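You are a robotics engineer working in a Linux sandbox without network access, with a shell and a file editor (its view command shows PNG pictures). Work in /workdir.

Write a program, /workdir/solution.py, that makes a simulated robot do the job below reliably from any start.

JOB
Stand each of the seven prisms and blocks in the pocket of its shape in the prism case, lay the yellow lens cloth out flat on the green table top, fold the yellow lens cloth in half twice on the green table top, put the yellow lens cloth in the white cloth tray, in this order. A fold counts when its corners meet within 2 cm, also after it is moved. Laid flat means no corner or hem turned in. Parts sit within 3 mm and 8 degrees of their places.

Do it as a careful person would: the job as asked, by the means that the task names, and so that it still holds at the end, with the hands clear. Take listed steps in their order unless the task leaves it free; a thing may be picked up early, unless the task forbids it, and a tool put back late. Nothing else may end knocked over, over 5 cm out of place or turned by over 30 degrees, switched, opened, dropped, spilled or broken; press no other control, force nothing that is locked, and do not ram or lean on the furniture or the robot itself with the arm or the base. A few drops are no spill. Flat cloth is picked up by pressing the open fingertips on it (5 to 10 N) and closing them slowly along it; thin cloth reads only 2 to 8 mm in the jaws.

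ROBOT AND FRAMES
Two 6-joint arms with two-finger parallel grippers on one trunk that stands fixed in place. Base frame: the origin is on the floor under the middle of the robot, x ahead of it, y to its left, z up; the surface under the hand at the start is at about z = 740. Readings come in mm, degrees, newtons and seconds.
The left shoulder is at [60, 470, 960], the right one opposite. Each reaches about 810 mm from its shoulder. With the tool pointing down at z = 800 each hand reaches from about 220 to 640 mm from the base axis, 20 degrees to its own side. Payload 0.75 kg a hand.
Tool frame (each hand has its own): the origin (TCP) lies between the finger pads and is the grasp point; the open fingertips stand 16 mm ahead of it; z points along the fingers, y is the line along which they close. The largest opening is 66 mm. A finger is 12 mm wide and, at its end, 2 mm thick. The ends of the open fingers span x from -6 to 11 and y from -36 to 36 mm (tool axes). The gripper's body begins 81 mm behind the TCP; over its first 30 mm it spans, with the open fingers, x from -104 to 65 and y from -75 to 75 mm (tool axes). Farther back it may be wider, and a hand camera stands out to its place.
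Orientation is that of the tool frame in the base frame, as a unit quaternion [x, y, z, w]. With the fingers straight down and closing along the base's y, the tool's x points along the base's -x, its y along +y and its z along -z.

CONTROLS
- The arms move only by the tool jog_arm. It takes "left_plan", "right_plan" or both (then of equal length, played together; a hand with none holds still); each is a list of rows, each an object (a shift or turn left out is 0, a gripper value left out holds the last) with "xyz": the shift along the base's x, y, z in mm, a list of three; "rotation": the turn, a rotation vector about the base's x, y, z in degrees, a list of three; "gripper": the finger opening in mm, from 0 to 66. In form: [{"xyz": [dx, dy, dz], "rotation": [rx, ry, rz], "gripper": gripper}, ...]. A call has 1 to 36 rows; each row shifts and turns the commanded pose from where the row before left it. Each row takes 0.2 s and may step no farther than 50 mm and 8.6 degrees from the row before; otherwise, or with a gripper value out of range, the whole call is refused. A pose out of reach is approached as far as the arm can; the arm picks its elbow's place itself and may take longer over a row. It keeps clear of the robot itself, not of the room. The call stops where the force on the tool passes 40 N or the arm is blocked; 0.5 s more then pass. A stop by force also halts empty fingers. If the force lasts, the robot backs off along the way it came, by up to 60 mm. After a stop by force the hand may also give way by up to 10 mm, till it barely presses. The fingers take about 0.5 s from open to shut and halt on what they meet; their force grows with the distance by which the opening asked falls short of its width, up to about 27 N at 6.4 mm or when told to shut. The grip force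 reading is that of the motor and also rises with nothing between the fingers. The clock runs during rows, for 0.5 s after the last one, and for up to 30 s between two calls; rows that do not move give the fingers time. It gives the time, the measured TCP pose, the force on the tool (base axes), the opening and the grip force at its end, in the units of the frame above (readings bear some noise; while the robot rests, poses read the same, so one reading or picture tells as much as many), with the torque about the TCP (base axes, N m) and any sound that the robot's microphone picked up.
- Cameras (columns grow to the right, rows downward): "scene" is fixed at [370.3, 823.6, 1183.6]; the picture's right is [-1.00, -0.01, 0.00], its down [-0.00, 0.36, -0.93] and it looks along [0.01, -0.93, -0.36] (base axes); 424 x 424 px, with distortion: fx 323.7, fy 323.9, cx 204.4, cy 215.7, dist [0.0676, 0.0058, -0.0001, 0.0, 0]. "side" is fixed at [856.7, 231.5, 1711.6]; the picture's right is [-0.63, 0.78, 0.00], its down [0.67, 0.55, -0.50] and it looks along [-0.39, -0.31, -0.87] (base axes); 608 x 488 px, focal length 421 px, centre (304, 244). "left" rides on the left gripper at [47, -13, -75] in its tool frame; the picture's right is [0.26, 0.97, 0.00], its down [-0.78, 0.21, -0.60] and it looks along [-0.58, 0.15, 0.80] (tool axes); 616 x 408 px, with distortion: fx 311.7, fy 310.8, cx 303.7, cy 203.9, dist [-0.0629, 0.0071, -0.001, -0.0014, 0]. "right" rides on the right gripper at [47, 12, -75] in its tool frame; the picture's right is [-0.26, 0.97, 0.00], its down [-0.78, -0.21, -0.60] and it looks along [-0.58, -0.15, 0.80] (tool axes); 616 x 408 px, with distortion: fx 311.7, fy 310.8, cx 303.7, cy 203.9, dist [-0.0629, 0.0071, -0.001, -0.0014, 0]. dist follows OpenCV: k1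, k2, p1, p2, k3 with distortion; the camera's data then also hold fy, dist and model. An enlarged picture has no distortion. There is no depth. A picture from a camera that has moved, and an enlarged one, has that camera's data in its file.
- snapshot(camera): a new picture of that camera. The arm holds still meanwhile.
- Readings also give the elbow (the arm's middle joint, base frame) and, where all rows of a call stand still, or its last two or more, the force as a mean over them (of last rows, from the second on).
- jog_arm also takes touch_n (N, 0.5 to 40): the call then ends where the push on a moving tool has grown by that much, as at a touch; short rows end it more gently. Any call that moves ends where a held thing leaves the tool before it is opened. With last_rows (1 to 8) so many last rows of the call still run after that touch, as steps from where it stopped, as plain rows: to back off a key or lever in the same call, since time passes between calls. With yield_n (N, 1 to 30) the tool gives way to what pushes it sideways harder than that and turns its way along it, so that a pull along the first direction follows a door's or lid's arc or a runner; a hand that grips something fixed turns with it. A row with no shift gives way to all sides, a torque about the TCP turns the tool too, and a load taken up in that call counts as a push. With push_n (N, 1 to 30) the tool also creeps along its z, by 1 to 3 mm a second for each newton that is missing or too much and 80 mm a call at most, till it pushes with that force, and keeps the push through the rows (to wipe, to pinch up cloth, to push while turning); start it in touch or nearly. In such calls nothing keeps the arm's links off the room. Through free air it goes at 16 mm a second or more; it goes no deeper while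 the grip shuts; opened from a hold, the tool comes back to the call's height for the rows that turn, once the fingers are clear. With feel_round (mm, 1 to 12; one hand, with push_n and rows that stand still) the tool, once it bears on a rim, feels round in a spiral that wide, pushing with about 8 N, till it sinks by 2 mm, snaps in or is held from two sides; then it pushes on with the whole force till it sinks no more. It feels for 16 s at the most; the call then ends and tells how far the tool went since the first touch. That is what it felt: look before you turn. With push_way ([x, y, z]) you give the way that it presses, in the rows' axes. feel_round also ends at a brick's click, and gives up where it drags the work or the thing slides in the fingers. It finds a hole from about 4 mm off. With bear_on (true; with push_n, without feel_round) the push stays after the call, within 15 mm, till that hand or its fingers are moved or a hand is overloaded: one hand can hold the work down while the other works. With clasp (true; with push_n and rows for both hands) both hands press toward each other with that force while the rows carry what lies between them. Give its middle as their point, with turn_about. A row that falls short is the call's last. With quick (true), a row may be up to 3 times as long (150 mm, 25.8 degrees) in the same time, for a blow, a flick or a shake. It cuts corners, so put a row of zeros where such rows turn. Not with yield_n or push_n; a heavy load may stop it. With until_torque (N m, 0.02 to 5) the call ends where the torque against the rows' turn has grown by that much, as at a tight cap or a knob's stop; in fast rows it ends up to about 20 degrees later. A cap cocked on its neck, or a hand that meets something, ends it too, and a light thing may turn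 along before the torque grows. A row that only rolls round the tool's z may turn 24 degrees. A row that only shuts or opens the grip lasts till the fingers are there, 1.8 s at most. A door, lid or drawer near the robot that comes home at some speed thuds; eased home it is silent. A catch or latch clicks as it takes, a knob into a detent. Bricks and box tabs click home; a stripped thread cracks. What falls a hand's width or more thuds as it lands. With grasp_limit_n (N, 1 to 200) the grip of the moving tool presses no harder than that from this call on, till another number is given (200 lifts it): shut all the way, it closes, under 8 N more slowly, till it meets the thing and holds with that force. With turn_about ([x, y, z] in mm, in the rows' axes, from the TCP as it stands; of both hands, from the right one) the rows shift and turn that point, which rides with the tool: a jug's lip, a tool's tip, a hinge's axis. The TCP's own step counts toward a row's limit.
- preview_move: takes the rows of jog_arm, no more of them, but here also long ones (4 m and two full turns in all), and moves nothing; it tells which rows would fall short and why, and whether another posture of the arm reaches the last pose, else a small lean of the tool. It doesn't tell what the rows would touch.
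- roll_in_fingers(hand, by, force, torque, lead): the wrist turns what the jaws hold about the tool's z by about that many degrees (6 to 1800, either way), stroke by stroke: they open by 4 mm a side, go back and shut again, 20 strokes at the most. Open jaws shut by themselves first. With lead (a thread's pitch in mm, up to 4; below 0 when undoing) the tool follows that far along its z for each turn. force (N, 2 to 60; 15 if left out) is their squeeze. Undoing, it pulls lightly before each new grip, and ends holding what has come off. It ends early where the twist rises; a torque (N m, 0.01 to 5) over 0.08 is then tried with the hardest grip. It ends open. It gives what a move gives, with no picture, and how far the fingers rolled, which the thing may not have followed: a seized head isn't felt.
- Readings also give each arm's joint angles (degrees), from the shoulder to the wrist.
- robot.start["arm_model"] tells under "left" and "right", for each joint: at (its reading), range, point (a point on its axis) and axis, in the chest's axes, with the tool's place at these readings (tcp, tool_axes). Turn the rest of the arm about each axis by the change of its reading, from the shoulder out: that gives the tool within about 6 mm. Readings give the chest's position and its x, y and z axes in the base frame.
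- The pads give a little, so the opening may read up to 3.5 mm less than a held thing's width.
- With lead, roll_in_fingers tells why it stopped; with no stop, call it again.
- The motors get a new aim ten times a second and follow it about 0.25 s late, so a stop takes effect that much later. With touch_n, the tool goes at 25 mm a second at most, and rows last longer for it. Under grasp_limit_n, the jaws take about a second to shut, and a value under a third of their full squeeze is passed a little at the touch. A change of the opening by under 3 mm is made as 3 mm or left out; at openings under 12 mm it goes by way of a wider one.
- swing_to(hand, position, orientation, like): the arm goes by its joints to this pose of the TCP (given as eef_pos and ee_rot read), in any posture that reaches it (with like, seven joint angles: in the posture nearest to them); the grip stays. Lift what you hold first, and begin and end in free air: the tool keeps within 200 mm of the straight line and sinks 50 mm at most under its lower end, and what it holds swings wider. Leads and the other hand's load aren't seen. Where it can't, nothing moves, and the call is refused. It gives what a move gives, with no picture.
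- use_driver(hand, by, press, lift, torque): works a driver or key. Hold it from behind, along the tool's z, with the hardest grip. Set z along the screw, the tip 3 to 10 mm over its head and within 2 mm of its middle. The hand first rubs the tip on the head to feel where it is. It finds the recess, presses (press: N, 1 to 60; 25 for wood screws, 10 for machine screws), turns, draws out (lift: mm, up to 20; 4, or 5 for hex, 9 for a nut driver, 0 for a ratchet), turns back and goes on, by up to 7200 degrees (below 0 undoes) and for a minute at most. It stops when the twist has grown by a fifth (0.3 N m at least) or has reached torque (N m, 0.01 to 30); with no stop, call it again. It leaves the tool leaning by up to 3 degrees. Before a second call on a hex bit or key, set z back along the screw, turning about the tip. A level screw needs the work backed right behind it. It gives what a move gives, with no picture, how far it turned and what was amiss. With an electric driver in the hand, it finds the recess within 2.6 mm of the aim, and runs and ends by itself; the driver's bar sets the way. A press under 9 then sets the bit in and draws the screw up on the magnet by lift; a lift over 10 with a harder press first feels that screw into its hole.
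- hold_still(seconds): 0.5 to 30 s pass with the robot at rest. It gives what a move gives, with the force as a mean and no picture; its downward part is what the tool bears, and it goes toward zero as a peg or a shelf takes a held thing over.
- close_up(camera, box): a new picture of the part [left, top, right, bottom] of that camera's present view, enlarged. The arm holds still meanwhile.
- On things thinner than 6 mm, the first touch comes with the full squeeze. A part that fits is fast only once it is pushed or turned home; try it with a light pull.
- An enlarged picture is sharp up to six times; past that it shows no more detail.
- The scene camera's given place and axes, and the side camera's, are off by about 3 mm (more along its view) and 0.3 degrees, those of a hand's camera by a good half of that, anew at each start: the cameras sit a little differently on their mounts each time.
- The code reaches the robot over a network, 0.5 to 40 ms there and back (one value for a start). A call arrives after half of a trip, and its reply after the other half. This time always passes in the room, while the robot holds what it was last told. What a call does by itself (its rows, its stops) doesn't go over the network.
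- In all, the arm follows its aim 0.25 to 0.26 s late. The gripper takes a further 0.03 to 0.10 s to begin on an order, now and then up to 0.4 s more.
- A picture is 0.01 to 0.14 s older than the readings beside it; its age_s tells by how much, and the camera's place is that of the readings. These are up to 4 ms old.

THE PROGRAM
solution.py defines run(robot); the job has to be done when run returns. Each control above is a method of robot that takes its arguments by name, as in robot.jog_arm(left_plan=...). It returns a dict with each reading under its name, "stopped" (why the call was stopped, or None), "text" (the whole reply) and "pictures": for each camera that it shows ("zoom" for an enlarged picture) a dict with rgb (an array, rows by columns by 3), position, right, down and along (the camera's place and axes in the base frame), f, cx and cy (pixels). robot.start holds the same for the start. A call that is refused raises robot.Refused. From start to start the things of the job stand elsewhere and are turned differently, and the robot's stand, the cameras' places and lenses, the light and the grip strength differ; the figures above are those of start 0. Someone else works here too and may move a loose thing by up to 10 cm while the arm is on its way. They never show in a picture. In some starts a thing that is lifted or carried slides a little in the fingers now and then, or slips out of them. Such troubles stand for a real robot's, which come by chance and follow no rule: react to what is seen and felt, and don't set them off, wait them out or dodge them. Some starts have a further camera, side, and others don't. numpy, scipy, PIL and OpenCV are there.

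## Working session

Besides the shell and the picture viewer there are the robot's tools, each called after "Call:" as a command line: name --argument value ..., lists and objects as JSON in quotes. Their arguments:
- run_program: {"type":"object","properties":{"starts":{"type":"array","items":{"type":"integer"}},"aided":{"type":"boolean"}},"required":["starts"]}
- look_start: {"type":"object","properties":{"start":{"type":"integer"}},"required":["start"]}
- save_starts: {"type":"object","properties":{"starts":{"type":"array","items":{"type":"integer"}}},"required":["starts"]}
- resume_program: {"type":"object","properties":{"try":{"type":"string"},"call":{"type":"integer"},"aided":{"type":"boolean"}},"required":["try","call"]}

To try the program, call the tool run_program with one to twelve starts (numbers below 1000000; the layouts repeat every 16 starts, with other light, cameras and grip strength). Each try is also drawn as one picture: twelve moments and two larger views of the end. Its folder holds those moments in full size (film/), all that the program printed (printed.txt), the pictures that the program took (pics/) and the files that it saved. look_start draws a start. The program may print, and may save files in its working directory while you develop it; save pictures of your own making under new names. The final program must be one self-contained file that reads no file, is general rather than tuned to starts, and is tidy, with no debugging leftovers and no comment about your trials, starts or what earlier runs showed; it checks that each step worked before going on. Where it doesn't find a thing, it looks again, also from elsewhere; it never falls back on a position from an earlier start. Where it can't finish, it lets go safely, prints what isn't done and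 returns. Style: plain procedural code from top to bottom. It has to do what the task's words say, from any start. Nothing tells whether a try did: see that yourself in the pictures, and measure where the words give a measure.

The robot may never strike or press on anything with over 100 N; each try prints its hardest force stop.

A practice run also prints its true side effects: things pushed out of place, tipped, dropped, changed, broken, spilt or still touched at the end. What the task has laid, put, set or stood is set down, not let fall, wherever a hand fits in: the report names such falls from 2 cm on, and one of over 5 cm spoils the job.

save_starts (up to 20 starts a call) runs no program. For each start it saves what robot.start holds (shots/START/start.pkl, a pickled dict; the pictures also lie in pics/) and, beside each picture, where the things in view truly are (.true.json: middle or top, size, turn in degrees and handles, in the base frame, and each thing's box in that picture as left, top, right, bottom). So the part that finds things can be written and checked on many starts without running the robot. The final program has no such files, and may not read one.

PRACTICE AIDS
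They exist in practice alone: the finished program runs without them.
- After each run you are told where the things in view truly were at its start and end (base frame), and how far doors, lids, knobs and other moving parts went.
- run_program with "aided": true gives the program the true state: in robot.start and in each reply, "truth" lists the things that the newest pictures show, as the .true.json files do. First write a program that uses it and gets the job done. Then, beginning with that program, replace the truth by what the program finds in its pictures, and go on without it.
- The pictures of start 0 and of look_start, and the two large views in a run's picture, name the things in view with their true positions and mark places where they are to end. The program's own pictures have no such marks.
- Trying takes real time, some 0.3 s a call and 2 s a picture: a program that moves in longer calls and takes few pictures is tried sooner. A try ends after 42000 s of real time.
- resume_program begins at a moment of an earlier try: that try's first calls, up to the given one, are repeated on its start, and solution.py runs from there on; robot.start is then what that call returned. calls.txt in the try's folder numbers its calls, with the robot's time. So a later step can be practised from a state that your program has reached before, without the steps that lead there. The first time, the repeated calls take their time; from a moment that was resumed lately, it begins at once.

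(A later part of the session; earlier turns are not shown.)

```bash
cd /workdir && wc -l src/*.py && cat src/87_folds.py
```

```text
   205 src/10_arm.py
   192 src/20_move.py
   133 src/30_see.py
   171 src/40_case.py
    76 src/45_calibrate.py
   209 src/50_prisms.py
   449 src/60_handle.py
   234 src/70_cloth.py
   364 src/80_fold.py
   115 src/85_spread.py
   365 src/87_folds.py
   116 src/88_job.py
    14 src/90_start.py
  2643 total


# ---------------------------------------------------------------- folding the cloth

def side_stances(quad, side, shares, layers):
    """Stances for pinching so many layers at a side of the cloth, each hand at its share of that side; or None."""
    spots = {hand: on_side(quad, side, share) for hand, share in shares.items()}
    return next(joint_stances({
        hand: pinch_stances(hand, spot, [layers], lambda yaw: 0.5 * abs(wrap(yaw + 90.0 - spot["inward"], 180.0)))
        for hand, spot in spots.items()}), None)


def cost_of(chosen):
    return np.inf if chosen is None else sum(way["cost"] for way in chosen.values())


def grab(chosen, hem):
    """Pinch a side of the cloth at these stances.

    Gives the middle of the holds, as a point in the frame of the spot `hem`; None if the hands did not get them.
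    """
    if chosen is None:
        return None
    spots = {hand: way["corner"]["at"] for hand, way in chosen.items()}
    step_aside(hand for hand in HANDS if hand not in chosen)
    if not pinch(chosen):
        return None
    held = {hand: apply(inverse(frame_of(hem)), way["touch"] - lifted(way["corner"]["at"] - spots[hand], 0.0))
            for hand, way in chosen.items()}
    middle = np.mean(list(held.values()), axis=0)
    for hand, point in held.items():
        world[hand]["hold"] = point - middle + 3.0 * unit(point - middle), frame_of(hem)[1].T @ tool(hand)[1]
    return middle


def tilted(point, R):
    """The pose that puts the lower part of the shut fingertips on a point."""
    return point + UP * (6.0 * abs(R[2, 0]) + 3.0 * abs(R[2, 1])) - R @ TIP, R


def holding_stances(hand, point, R, last):
    """Stances with the fingertips on a point that stray little from the orientation R and from the joints `last`."""
    ways, points, outward = [], things(), heading(point - world[hand]["shoulder"])
    points, height = points[np.abs(points - point).max(axis=1) < 190.0], point[2] - TABLE_Z
    for twist, lean, roll in itertools.product((0, -12, 12, -25, 25, -40, 40), (-30, -15, 0, 10, 20, 30, 45, 60), (0, -20, 20)):
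        pose = tilted(point, to_matrix(roll * bearing(outward) - lean * bearing(outward + 90.0)) @ turn(2, twist) @ R)
        q, awkward = effort(hand, pose)
        if q is None or apply(pose, BODY_CORNERS)[:, 2].min() < TABLE_Z + 12.0:
            continue
        room = clearance(pose, 0.0, points)
        if room > 4.0 and pose[1][2, 2] < np.interp(height, (10.0, 120.0), (-0.66, -0.1)):
            cost = 0.5 * abs(twist) + np.interp(height, (20.0, 200.0), (0.35, 0.12)) * np.hypot(lean, roll)
            cost += 0.6 * awkward + 3.0 * max(0.0, 14.0 - room) + 0.08 * np.abs(q - last)[3:].sum()
            ways.append({"cost": cost, "gape": 0.0, "pose": pose, "q": q})
    return sorted(ways, key=lambda way: way["cost"])


def convey(hands, steps, speed=25.0):
    """Lead the held side of the cloth through steps, each the middle of the holds and the side's inward heading.

    Tells whether the hands got through, still holding it.
    """
    poses, last = {hand: [] for hand in hands}, world
    for middle, inward in steps:
        frame = middle, turn(2, inward)
        last = next(joint_stances({
            hand: holding_stances(hand, *compose(frame, world[hand]["hold"]), last[hand]["q"])
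            for hand in hands}), None)
        if last is None:
            log("NO WAY", middle, inward)
            return False
        for hand in hands:
            poses[hand].append(last[hand]["pose"])
    for hand in hands:
        world[hand]["stance"] = dict(world[hand]["stance"], pose=poses[hand][-1])
    return all(map(has_cloth, hands)) and move(poses, speed) and all(map(has_cloth, hands))


def rising(first, top, headings):
    """Steps from the table at `first` up to the point `top`, turning from one heading to another."""
    return [(lifted(first + t * (top - first), TABLE_Z + z * (top[2] - TABLE_Z)), headings[0] + t * wrap(np.diff(headings)[0]))
            for t, z in ((0.0, 0.14), (0.05, 0.45), (0.2, 0.8), (0.5, 0.97), (1.0, 1.0))]


def open_toward(hands, way, gape):
    """Settle at the end of a way and open, so that only the fingers on the side `way` move."""
    settle({hand: world[hand]["stance"]["pose"] for hand in hands}, 1.5, 2)
    probe("down", hands)
    plans = {}
    for hand in hands:
        across = tool(hand)[1][:, 1]
        step = across * np.sign(across @ way) * (gape - opening(hand)) / 12
        plans[hand + "_plan"] = [{"gripper": float(g), "xyz": step.tolist()} for g in np.linspace(opening(hand), gape, 7)[1:]] + [{}]
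    take_readings(world["robot"].jog_arm(**plans))


def slide_off(hands, shifts):
    return move({hand: [shifted(tool(hand), shift) for shift in shifts] for hand in hands}, 10.0)


def touch_down(hand, pose):
    return move({hand: [shifted(pose, 10.0 * UP)]}, 12.0) and move({hand: [shifted(pose, -1.0 * UP)]}, 4.0)


def bear_on(point, yaws, gape, travel=np.zeros(3)):
    """Set the fingertips of the hand that suits best on the cloth, with reach left for a travel. Gives the hand or None."""
    point, best = lifted(point, TABLE_Z + 2.0), (np.inf, None, None)
    for hand in HANDS:
        for way in stances(hand, [(point, yaw, lean, 0.1 * abs(lean)) for yaw in yaws for lean in (-15, 0, 15, 30, 40)], 60.0):
            cost = way["cost"] + max(effort(hand, shifted(way["pose"], shift))[1] for shift in (travel, 45.0 * UP))
            cost += 0.03 * reach_to(hand, point) + 0.03 * np.abs(way["q"] - world[hand]["q"]).max()
            best = min(best, (cost, hand, way["pose"]), key=lambda option: option[0])
    _, hand, pose = best
    if hand is None:
        return None
    step_aside([HANDS[hand == "left"]])
    swing(hand, posture_for(hand, shifted(pose, 45.0 * UP)), TABLE_Z + 45.0, grip=gape)
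    return hand if touch_down(hand, pose) else None


def crease(quad, side, shares):
    """Press the open fingertips on spots along a fold, so that it lasts."""
    for share in shares:
        spot = on_side(quad, side, share)
        hand = bear_on(pinch_point(spot, 5.0), (spot["inward"], spot["inward"] + 180.0), 46.0)
        if hand:
            rub(hand, [{}], 7.0)
            slide_off([hand], [35.0 * UP])


def unroll(point, out):
    """Turn a hem forward: one fingertip holds the cloth at a point while the other strokes it along `out`."""
    hand = bear_on(point, (heading(out) + 90.0, heading(out) - 90.0), 3.0, 80.0 * out)
    if hand:
        step = {"xyz": (2.55 * out).tolist(), "rotation": (0.3 * np.cross(out, UP)).tolist()}
        rows = [dict(step, gripper=float(gape)) for gape in np.linspace(3.0, 64.0, 13)[1:]]
        rub(hand, rows + [{"rotation": (1.2 * np.cross(UP, out)).tolist()}] * 3, 4.0)
        probe("opened", [hand])
        slide_off([hand], [6.0 * UP, 9.0 * UP + 40.0 * out, 40.0 * UP + 50.0 * out])


def corner_of(quad, k):
    return {"at": quad[k], "inward": heading(unit(quad[k - 1] - quad[k]) + unit(quad[(k + 1) % 4] - quad[k]))}


def iron(quad, k):
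    """Stroke a corner of the cloth outward, so that it lies down if it is turned up."""
    corner = corner_of(quad, k)
    unroll(pinch_point(corner, 74.0), -bearing(corner["inward"]))


def drag(point, travel):
    """Slide the cloth along the table under the fingertips."""
    hand = bear_on(point, range(-90, 91, 15), 40.0, travel)
    if hand:
        rub(hand, [{"xyz": (travel / 10).tolist()}] * 10, 3.0)
        slide_off([hand], [40.0 * UP])
        world["cloth"] = world["cloth"] + travel


def see_quadrangle():
    """The cloth's outline and its quadrangle, seen from above; two times None if there is none."""
    outline = see_cloth()
    return outline, None if outline is None else quadrangle(outline, 0.0)


def measures(quad, outline, depth, length):
    """Tells whether the cloth is a rectangle of about this depth, ahead of the robot, and this length."""
    excess = sides_of(quad) - [depth, length, depth, length]
    stray = shape_of(outline, [{"at": corner} for corner in quad])[1]
    log("MEASURES", sides_of(quad).round(), round(stray))
    return excess.min() > -22.0 and excess.max() < 18.0 and stray < 18.0


def fold_once(quad):
    """Hang the flat cloth by a hem, trail half of it onto the table and lay the other half back on it.

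    Gives the side on which the hems lie, or None if the hands did not get through with it.
    """
    width = sides_of(quad)[[1, 3]].mean()
    options = {side: side_stances(quad, side, dict(zip(HANDS[::2 - side], (45.0 / width, 1.0 - 45.0 / width))), 1)
               for side in (1,)}
    side = min(options, key=lambda side: cost_of(options[side]) + 8.0 * side)
    log("fold once", side, [cost_of(c) for c in options.values()], quad.round().tolist())
    hem = on_side(quad, side)
    bite = grab(options[side], hem)
    if bite is None:
        return None
    out, hang, world["cloth"] = (2 - side) * bearing(0.0), CLOTH_SIDE - bite[0], world["strip place"]
    aim = world["cloth"] - CLOTH_SIDE / 4 * out, turn(2, heading(out))
    way = [(apply(aim, hang * np.array([x, 0.0, z])) + 7.0 * UP, heading(out))
           for x, z in ((-0.2, 1.16), (-0.12, 1.04), (0.12, 0.9), (0.37, 0.68), (0.57, 0.45))]
    up = rising(apply(frame_of(hem), bite), apply(aim, hang * np.array([0.1, 0.0, 1.19])), (hem["inward"], heading(out)))
    rim, tangents = along_outline(SQUARE * [70.0, width] + [35.0, 0.0], 5.0, 10.0)
    rim, normals = rim[rim[:, 0] < 65.0], np.cross(tangents, UP)[rim[:, 0] < 65.0]

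    def free_hem(guess, reach):
        probe("look", [])
        motion, misfit = displacement(apply(guess, rim), normals @ guess[1].T, [look(hand) for hand in HANDS], reach)
        return compose(motion, guess), misfit

    def lay_on(goal, steps):
        return convey(HANDS, [(apply(goal, bite + [x - 3.0, 0.0, z]), heading(goal[1][:, 0])) for x, z in steps], 18.0)

    for steps in (up + way[:1], way[-2::-1], way[-2::-1]):
        if not (convey(HANDS, steps) and convey(HANDS, way[1:])):
            return None
        goal, misfit = free_hem(aim, 45.0)
        if misfit < 3.5:
            break
    if not (lay_on(goal, ((88, 95), (47, 55))) and lay_on(free_hem(goal, 12.0)[0], ((18, 26), (0, 12), (0, 7)))):
        return None
    open_toward(HANDS, -out, 36.0)
    slide_off(HANDS, [10.0 * UP, 35.0 * UP])
    return side


def arc(first, last, angles):
    """Points of the upright half circle from one point of the table to another."""
    middle, half = (first + last) / 2, (last - first) / 2
    return [middle - x * half + (0.95 * z * np.linalg.norm(half) + 9.0) * UP for x, z, _ in map(bearing, angles)]


def ramp(point, inward, pitch, gape):
    """The pose of a hand on its side, pointing down by `pitch`, that has its lower fingertip on a point."""
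    R = to_matrix((90.0 - pitch) * bearing(inward - 90.0)) @ pointing(inward - 90.0)
    return point - R @ (TIP - [0.0, gape / 2 + 2.5, 0.0]), R


def low_tip():
    return apply(tool("right"), TIP - [0.0, opening("right") / 2 + 2.5, 0.0])


def move_upper_finger(gape):
    """Open or shut the right hand so that its lower finger stays where it is."""
    gapes = np.linspace(opening("right"), gape, int(abs(gape - opening("right")) / 6.0) + 2)
    step = tool("right")[1][:, 1] * (gapes[1] - gapes[0]) / 2
    rows = [{"xyz": step.tolist(), "gripper": float(g)} for g in gapes[1:]]
    take_readings(world["robot"].jog_arm(right_plan=rows + [{}, {}]))


def hold_down(point, yaw, beside):
    """Press the left fingertips on the cloth, clear of the right hand's stance `beside`. Tells whether they bear."""
    options = [(point + 2.5 * UP, yaw + off, lean, 0.2 * abs(off)) for off in (0, 15, 30) for lean in (20, 30, 40, 47)]
    for way in stances("left", options, 46.0):
        over = posture_for("left", shifted(way["pose"], 45.0 * UP))
        if over is not None and apart({"left": way, "right": beside}) > 20.0:
            if swing("left", over, TABLE_Z + 45.0, grip=46.0) and touch_down("left", way["pose"]):
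                rub("left", [{}], 5.0, bear_on=True)
                return True
    return False


def glide(point, inward, pitch):
    """Slide the lower fingertip of the right hand along the table to a point, turning the hand about it."""
    for _ in range(3):
        shift = lifted(point - low_tip(), 0.0)
        twist = to_rotvec(ramp(point, inward, pitch, 0.0)[1] @ tool("right")[1].T)
        rows = min(int(max(np.linalg.norm(shift), np.linalg.norm(twist)) / 3.0), 33)
        if rows > 1:
            rub("right", [{"xyz": (shift / rows).tolist(), "rotation": (twist / rows).tolist()}] * rows, 3.0,
                turn_about=(low_tip() - tool("right")[0]).tolist())


def scoop(entry, spot):
    """Slide a right finger under a fold at `entry`, while the left hand holds the cloth down, and grip all its layers
    at `spot`. Gives the fingertips' place in the frame of that spot, or None."""
    inward, first, last = spot["inward"], pinch_point(entry, -18.0), pinch_point(spot, 22.0)
    over = joints_for("right", ramp(first + 50.0 * UP, entry["inward"], 33.0, 66.0), USUAL_WRIST)
    under = joints_for("right", ramp(last, inward, 33.0, 66.0), USUAL_WRIST)
    if over is None or under is None or not swing("right", over, TABLE_Z + 45.0, grip=66.0):
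        return None
    if not hold_down(pinch_point(spot, 78.0), inward + 180.0, {"q": under, "pose": tool_at("right", under), "gape": 66.0}):
        return None
    touch_down("right", ramp(first, entry["inward"], 33.0, 66.0))
    glide(pinch_point(entry, 25.0), entry["inward"], 33.0)
    probe("in", ["right"])
    glide(last, inward, 33.0)
    probe("slid", ["right"])
    slide_off(["left"], [40.0 * UP, 70.0 * (UP - unit(lifted(last - world["left"]["shoulder"], 0.0)))])
    glide(last, inward, 47.0)
    bite = apply(inverse(frame_of(spot)), lifted(low_tip(), TABLE_Z))
    move_upper_finger(0.0)
    log("scooped", bite, opening("right"))
    probe("shut", ["right"])
    if has_cloth("right"):
        return bite
    move_upper_finger(30.0)
    slide_off(["right"], [5.0 * UP - 30.0 * bearing(inward), 50.0 * UP - 40.0 * bearing(inward)])
    return None


def bear_along(steps, speed):
    """Lead the gripping right fingertips through steps (point, inward, pitch). Tells whether they still hold the cloth."""
    return move({"right": [tilted(step[0], ramp(*step, 0.0)[1]) for step in steps]}, speed) and has_cloth("right")


def fold_again(quad, outline):
    """Lay the right end of the folded strip on its left end. Tells whether the hand got through with it."""
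    end, fold = on_side(quad, 2), on_side(quad, 3, 0.04)
    bite = scoop(dict(fold, inward=fold["inward"] - 45.0), end)
    if bite is None:
        return False
    across = sides_of(quad)[2] / 2 + bite[1]
    first, goal = apply(frame_of(end), bite), frame_of(on_side(quad, 0, 1.0))
    goal = apply(goal, [bite[0], -across, 0.0]), goal[1] @ turn(2, 180.0)
    pull = min(goal[0][1] + 130.0, 220.0) * unit(first - goal[0])
    first, goal = first + pull, shifted(goal, pull)
    rim, tangents = along_outline(SQUARE * [60.0, sides_of(quad)[0]] + [30.0, 0.0], 3.0, 8.0)
    frame, own = shifted(frame_of(on_side(quad, 0)), pull), rim[:, 0] < 55.0
    rim, normals = apply(frame, rim[own]), np.cross(tangents, UP)[own] @ frame[1].T

    def page_turn(angles):
        headings = np.interp(angles, (60, 150), (end["inward"], heading(goal[1][:, 0])))
        return list(zip(arc(first, goal[0], angles), headings, np.clip(angles, 47.0, END_PITCH)))

    drawn = [(first - 0.85 * pull + 40.0 * UP, end["inward"], 47.0), (first + 45.0 * UP, end["inward"], 47.0)]
    if not bear_along(drawn + page_turn((30, 50, 70, 90, 105)), 16.0):
        return False
    q = viewpoint("left", frame[0], 260.0, sight_line(-70.0, 35.0))
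    if q is not None and swing("left", q, grip=66.0):
        probe("look", [])
        crept = displacement(rim, normals, [look("left")], 35.0)[0]
        first, goal = apply(crept, first), compose(crept, goal)
    step_aside(["left"])
    probe("up", ["right"])
    way = page_turn((125, 145, 160, 170, 180))
    if not bear_along(way, 16.0):
        return False
    world["right"]["stance"] = {"pose": tilted(way[-1][0], ramp(*way[-1], 0.0)[1])}
    out = goal[1][:, 0]
    checkpoint("landed")
    open_toward(["right"], -out, 20.0)
    probe("opened", ["right"])
    slide_off(["right"], [12.0 * out, 28.0 * out + 5.0 * UP, 40.0 * out + 50.0 * UP])
    probe("released", ["right"])
    world["cloth"] = goal[0] - 50.0 * out
    return True


END_PITCH = 120.0


def stow(quad):
    """Take the packet by its second fold and draw it over the rim into the tray. Tells whether the hand got through."""
    spine, tray = on_side(quad, 2), world["tray"]
    bite = scoop(spine, spine)
    if bite is None:
        return False
    inward = spine["inward"] + wrap(heading(tray[1][:, 0]) - spine["inward"], 90.0)
    goal = compose((tray[0], turn(2, inward)), (np.array([bite[0] - sides_of(quad)[[1, 3]].mean() / 2, bite[1], 0.0]), np.eye(3)))

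    def poses(steps):
        return [ramp(apply(goal, [x, 0.0, z]), inward, pitch, opening("right")) for x, z, pitch in steps]

    way = [ramp(low_tip() + 45.0 * UP - 25.0 * bearing(spine["inward"]), spine["inward"], 45.0, opening("right"))]
    way += poses(((170, 50, 45), (20, 48, 45), (4, 36, 50), (0, 5, 58)))
    world["cloth"] = tray[0]
    if not (move({"right": way}, 14.0) and has_cloth("right")):
        return False
    probe("down", ["right"])
    move_upper_finger(24.0)
    move({"right": poses(((-10, 4, 70), (-24, 5, 88)))}, 5.0)
    probe("back", ["right"])
    return slide_off(["right"], [60.0 * UP])
```

```bash
cd /workdir && cat src/88_job.py src/85_spread.py dev/cj.py dev/e69.py dev/mk.sh dev/l2.sh
```

```text
def see_tray():
    """Find the tray anew, where it was or elsewhere. Tells whether it was found."""
    views = []
    for spot in (world["tray"][0], (420, -250), (420, -500), (420, 30)):
        views += watch(spot)
        found = find_tray(views)
        if found:
            world["tray"] = found
            return True
    return False


def shift_tray(travel):
    """Push the tray along the table, and keep count of how far it has been pushed."""
    before = world["tray"]
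    step_aside(["left"])
    push_tray(travel)
    world["tray"] = shifted(before, travel)
    see_tray()
    error = world["tray"][0] - before[0] - travel
    log("tray", world["tray"][0], heading(world["tray"][1][:, 0]), error)
    world["pushed"] = world["pushed"] + travel + error


def clear_place():
    """Push the tray aside and choose a place for the flat cloth. Tells whether the tray was found."""
    views = watch((420, -350)) + watch((420, 30))
    cloth, green, seen = chart(views)
    world.update(pushed=np.zeros(3), tray=find_tray(views),
                 cloth=MAP[cloth].mean(axis=0) if cloth.any() else np.array([580.0, -300.0, TABLE_Z]))
    if world["tray"] is None:
        world["tray"] = np.array([420.0, -400.0, TABLE_Z]), np.eye(3)
        if not see_tray():
            return False
    vacated = region_of(rectangle(world["tray"], TRAY_SIDE + 50.0, TRAY_SIDE + 50.0))
    room = depth_in(ndimage.binary_closing(green | cloth | vacated | ~seen, np.ones((3, 3))))
    world["place"], world["strip place"] = choose_place(room), choose_strip_place(room)
    log("place", world["strip place"], world["place"][0], heading(world["place"][1][:, 0]), "tray", world["tray"][0], heading(world["tray"][1][:, 0]))
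    make_room()
    return True


def make_room():
    """Push the tray to the right of the places of the cloth, if it does not stand there."""
    border = min(rectangle(world["place"], CLOTH_SIDE, CLOTH_SIDE)[:, 1].min(), world["strip place"][1] - 280.0) - 35.0
    for _ in range(3):
        x, excess = world["tray"][0][0], rectangle(world["tray"], TRAY_SIDE, TRAY_SIDE)[:, 1].max() - border
        if excess > 12.0:
            shift_tray(np.array([np.clip(x, 370.0, 420.0) - x, -excess, 0.0]))


def make_strip():
    outline = spread_cloth()
    if outline is None:
        return "laying the cloth flat"
    result("flat")
    checkpoint("flat")
    world["open side"] = fold_once(quadrangle(outline, heading(world["place"][1][:, 0])))
    if world["open side"] is None:
        return "the first fold"
    outline, quad = see_quadrangle()
    result("fold1")
    if outline is None or not measures(quad, outline, CLOTH_SIDE / 2, CLOTH_SIDE):
        return "the first fold"
    crease(quad, 3, (0.13, 0.38, 0.62, 0.87))
    for corner in (1, 2):
        iron(quad, corner)
    return None


def make_packet():
    checkpoint("strip")
    outline, quad = see_quadrangle()
    result("creased1")
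    if outline is None or not measures(quad, outline, CLOTH_SIDE / 2, CLOTH_SIDE):
        return "the first fold"
    if not fold_again(quad, outline):
        return "the second fold"
    outline, quad = see_quadrangle()
    result("fold2")
    if outline is None or not measures(quad, outline, CLOTH_SIDE / 2, CLOTH_SIDE / 2):
        return "the second fold"
    crease(quad, 2, (0.27, 0.73))
    checkpoint("collar")
    iron(quad, 1)
    return None


def stow_packet():
    checkpoint("packet")
    see_tray()
    make_room()
    for _ in range(5):
        outline, quad = see_quadrangle()
        result("creased2")
        if outline is None or not measures(quad, outline, CLOTH_SIDE / 2, CLOTH_SIDE / 2):
            return "the second fold"
        lack = world["strip place"][1] - 60.0 - on_side(quad, 2)["at"][1]
        if lack > 30.0:
            drag(quad.mean(axis=0), lack * bearing(90.0))
        elif stow(quad):
            break
    else:
        return "putting the cloth in the tray"
    outline, quad = see_quadrangle()
    result("stowed")
    checkpoint("stowed")
    measures(quad, outline, CLOTH_SIDE / 2, CLOTH_SIDE / 2)
    return None


def fold_and_stow():
    """One go at the cloth, from whatever state it is in. Gives the step that failed, or None."""
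    return make_strip() or make_packet() or stow_packet()


# ---------------------------------------------------------------- spreading the cloth

def lies_flat(outline):
    sides, stray = shape_of(outline, four_corners(outline, 0.0))
    return sides.min() > 0.915 * CLOTH_SIDE and area_of(outline) > 0.95 * CLOTH_SIDE ** 2 and stray < 13.0


def spot_on(outline, k, doubt):
    """A point of an outline, described like a corner."""
    ahead, behind = outline[(k + 12) % len(outline)] - outline[k], outline[k - 12] - outline[k]
    angle = (heading(behind) - heading(ahead)) % 360.0
    return {"at": outline[k], "inward": heading(ahead) + angle / 2, "angle": angle, "doubt": doubt}


def likely_corners(outline, last):
    """An outline's corners, with less doubt on those that the last lay makes likely to be the cloth's own."""
    corners, is_open = corners_along(outline), area_of(outline) > 0.72 * CLOTH_SIDE ** 2
    known = [(spot, doubt) for spot, doubt in last["held"] if doubt < 12.0 or is_open]
    if last["out"] is not None:
        known.append((outline[(outline @ last["out"][:2]).argmax()], 0.0))
    for spot, doubt in known:
        near = [corner for corner in corners if np.linalg.norm(corner["at"] - spot[:2]) < 32.0]
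        if not near:
            near = [spot_on(outline, np.linalg.norm(outline - spot[:2], axis=1).argmin(), 40.0)]
            corners += near
        corner = min(near, key=lambda corner: corner["doubt"])
        corner["doubt"] = corner["doubt"] + 20.0 if is_open and doubt else 1.0 + 0.2 * min(corner["doubt"], 40.0)
    for corner in corners:
        corner["doubt"] += 25.0 * sum(np.linalg.norm(corner["at"] - spot) < 40.0 for spot in last["missed"])
    return corners


def pairs_along(outline, corners, spent):
    """Pairs of spots on an outline that may be neighbouring corners of the cloth, with their doubt; the best first."""
    pairs = []
    for first in sorted(corners, key=lambda corner: corner["doubt"])[:4]:
        within = np.linalg.norm(outline - first["at"], axis=1) < 0.85 * CLOTH_SIDE
        for second in corners + [spot_on(outline, k, 50.0) for k in np.flatnonzero(within != np.roll(within, 1))]:
            span = np.linalg.norm(first["at"] - second["at"])
            doubt = first["doubt"] + min(second["doubt"], 50.0) + 0.15 * max(0.0, 275.0 - span) + 1.5 * max(0.0, span - 298.0)
            if spent and all(min(np.linalg.norm(c["at"] - spot[:2]) for spot in spent) < 55.0 for c in (first, second)):
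                doubt += 70.0
            if span > 150.0 and first["doubt"] < min(second["doubt"], 35.0):
                pairs.append((doubt, first, second))
    return sorted(pairs, key=lambda pair: pair[0])


def trailing(outline, left, right):
    """1 if the cloth lies beyond the line between two spots, as the robot sees it; -1 if it lies before it."""
    return 1.0 if (outline.mean(axis=0) - right["at"]) @ bearing(heading(left["at"] - right["at"]) - 90.0)[:2] > 0 else -1.0


def turned_stances(pair, end, across, kinds, squareness=0.0):
    """Stances for both hands on a pair of spots that suit them also when the pair has been turned to lie round `end`."""
    line = pair[0]["at"] - pair[1]["at"]
    options = {}
    for hand, corner, side in zip(HANDS, pair, (0.5, -0.5)):
        outward = heading(end + side * np.linalg.norm(line) * bearing(across) - world[hand]["shoulder"]) - across + heading(line)
        options[hand] = pinch_stances(hand, corner, kinds, lambda yaw: 0.25 * max(0.0, abs(wrap(yaw - outward)) - 45.0)
                                      + squareness * abs(wrap(yaw - heading(line), 180.0)))
    return next(joint_stances(options), None)


def spreading_hold(outline, last, place):
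    """The stances from which the cloth is likeliest to open: of both hands, or else of one; None if there are none."""
    corners, spent = likely_corners(outline, last), [spot for spot, _ in last["held"]]
    if len(spent) == 1 and last["out"] is not None:
        spent.append(outline[(outline @ last["out"][:2]).argmax()])
    best, across = (110.0, None), heading(place[1][:, 1])
    for doubt, *pair in pairs_along(outline, corners, spent)[:6]:
        for left, right in (pair, pair[::-1]):
            swivel = abs(wrap(heading(left["at"] - right["at"]) - across))
            if swivel < 125.0 and doubt < best[0]:
                end = place[0] - trailing(outline, left, right) * CLOTH_SIDE / 2 * place[1][:, 0]
                chosen = turned_stances((left, right), end, across, ["nip"])
                if chosen:
                    cost = doubt + 0.05 * swivel + 0.2 * sum(way["cost"] for way in chosen.values())
                    best = min(best, (cost, chosen), key=lambda option: option[0])
    if best[1] is None:
        for corner, hand in itertools.product(corners, HANDS):
            for way in pinch_stances(hand, corner, ["nip"])[:1]:
                best = min(best, (corner["doubt"] + 0.3 * way["cost"] - 1e3, {hand: way}), key=lambda option: option[0])
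    return best[1]


def spread_cloth():
    """Lay the cloth out flat, by hanging it from spots ever nearer to two of its corners. Gives its outline, or None."""
    place, last = world["place"], {"held": [], "out": None, "missed": []}
    for _ in range(14):
        outline = see_cloth()
        if outline is None or lies_flat(outline):
            return outline
        world["last"] = last
        checkpoint("w%d" % _)
        chosen = spreading_hold(outline, last, place)
        log("CHOSE", chosen and {h: (w["corner"]["at"].round().tolist(), round(w["corner"]["doubt"])) for h, w in chosen.items()})
        if chosen is None:
            return None
        step_aside(hand for hand in HANDS if hand not in chosen)
        if not pinch(chosen):
            last["missed"] += [way["corner"]["at"] for way in chosen.values()]
            continue
        if len(chosen) == 1:
            out = trail_across(*chosen, place)
        else:
            out = place[1][:, 0] * trailing(outline, *(way["corner"] for way in chosen.values()))
            if lay_down(place[0] - (CLOTH_SIDE / 2 - 15.0) * out, out, heading(place[1][:, 1]), 280.0, 340.0) is None:
                out = None
        held = [(tip(hand), way["corner"]["doubt"]) for hand, way in chosen.items()]
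        last = {"held": [] if out is None else held, "out": out, "missed": []}
        put_down(place)
        world["cloth"] = place[0]
    return None
trace('calibrate_arm','pinch','lay_down','push_tray','trail','grab','drag','fold_once','fold_again','stow',args=0)
def TC(): return np.array(TRUTH['yellow lens cloth']['own_corners'])
def own():
    t=TRUTH.get('yellow lens cloth'); return t and (np.array(t['own_corners']).astype(int).tolist(),t['lies_open'],t['top_z'])
_pw=plan_way
def plan_way(*a):
    r=_pw(*a)
    if r is None: log('NO PLAN',_short(list(a[0].values())[0]))
    return r
_sc=see_cloth
def see_cloth():
    world['tag']='watch'; o=_sc(); world['tag']=None
    if o is not None:
        sides,stray=shape_of(o,four_corners(o,0.)); log('SEE area',area_of(o)/9e4,sides.round(),stray,own())
    return o
_insp=inspect
def inspect(ch):
    world['tag']='hover'; r=_insp(ch); world['tag']=None
    log(' inspect',{h[0]:(w['corner']['at'].round().tolist(),r and r[h]['at'].round().tolist(),round(w['yaw']),w['lean'],round(w['cost'])) for h,w in ch.items()}); return r
_pc=press_and_close
def press_and_close(ch):
    T=TC() if TRUTH else np.zeros((4,3)); _pc(ch)
    for h,w in ch.items():
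        d=np.linalg.norm(T[:,:2]-w['corner']['at'],axis=1); k=d.argmin(); R=turn(2,-w['corner']['inward']); c=lifted(w['corner']['at'],TABLE_Z)
        log('PINCH',h[0],w['kind'],int(w['depth']),'off %d lean %d ang %d r %d'%(wrap(w['yaw']+90-w['corner']['inward'],180),w['lean'],w['corner']['angle'],reach_to(h,c)),'k%d d%d z%d'%(k,d[k],T[k,2]-741),'open',opening(h),'touch',(R@(w.get('touch',c)-c))[:2].round(),'pin',(R@(tip(h)-c))[:2].round())
PROBE=[True]
def probe(tag,hands):
    if not PROBE[0]: return
    world['tag']='film:'+tag
    for h in hands: look(h)
    if tag!='look': look('scene',box_corners(lifted(TC().mean(0),770),[130,160,40]))
    world['tag']='film:look' if tag=='look' else None
    if tag!='look': log('  probe',tag,TC().astype(int).tolist(),{h[0]:(tip(h).round().astype(int).tolist(),opening(h)) for h in hands})
_disp=displacement
def displacement(*a):
    world['tag']=None; r=_disp(*a); VIEWS[-1]['fit']=(a[0],apply(r[0],a[0])); log('   true',TC().astype(int).tolist()); return r
def result(tag):
    if not TRUTH: return
    T=TC(); D=np.linalg.norm(T[:,None]-T[None],axis=2); VIEWS[-1]['result']=tag
    log('RES',tag,'max %.0f'%D.max(),['%d/%d: %+.0f %+.0f %+.0f'%(i,j,*(T[i]-T[j])) for i in range(4) for j in range(i) if D[i,j]<80])
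def prepare(robot):
    wake_up(robot); locate_case(); swing('right',rest('right'),grip=66.)
    calibrate_arm('left',['left']); swing('left',rest('left')); calibrate_arm('right',['left','right'])
    for n in OUTLINES:
        if n in TRUTH: world['loose'][n]=(np.array(TRUTH[n]['centre']),np.eye(3))
    clear_place(); checkpoint('cal')
def cloth_job(f=None):
    r=(f or fold_and_stow)(); log('FAILED',r); print(r)
    if r: put_down(world['place'])
    if abs(world['pushed'][1])>15: see_tray(); shift_tray(-world['pushed']); log('pushed',world['pushed'])
    result('end')
def run(robot): dev_run(robot,main)
_meas=measures
def measures(quad,outline,depth,length):
    r=_meas(quad,outline,depth,length); T=TC(); D=np.sort(np.linalg.norm(T[:,None]-T[None],axis=2),axis=1)
    worst=D[:,1].max() if length>200 else D.max(); log('   verdict',r,'true %.0f'%worst); return r or worst<40
def main(robot):
    resume(robot); make_room(); cloth_job()
#!/bin/bash
cd /workdir; cat src/*.py dev/hooks.py dev/trace.py "$@" > solution.py; python3 -m py_compile solution.py
cd /workdir; date; dev/lg.sh $1 | grep -vE "devs${2:+|$2}" | sed -E "s/'.': \(\[[-0-9, ]*\], 6[0-9.]*, \[\]\),? ?//; s/, 740\]/]/g" | cut -c1-200
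```

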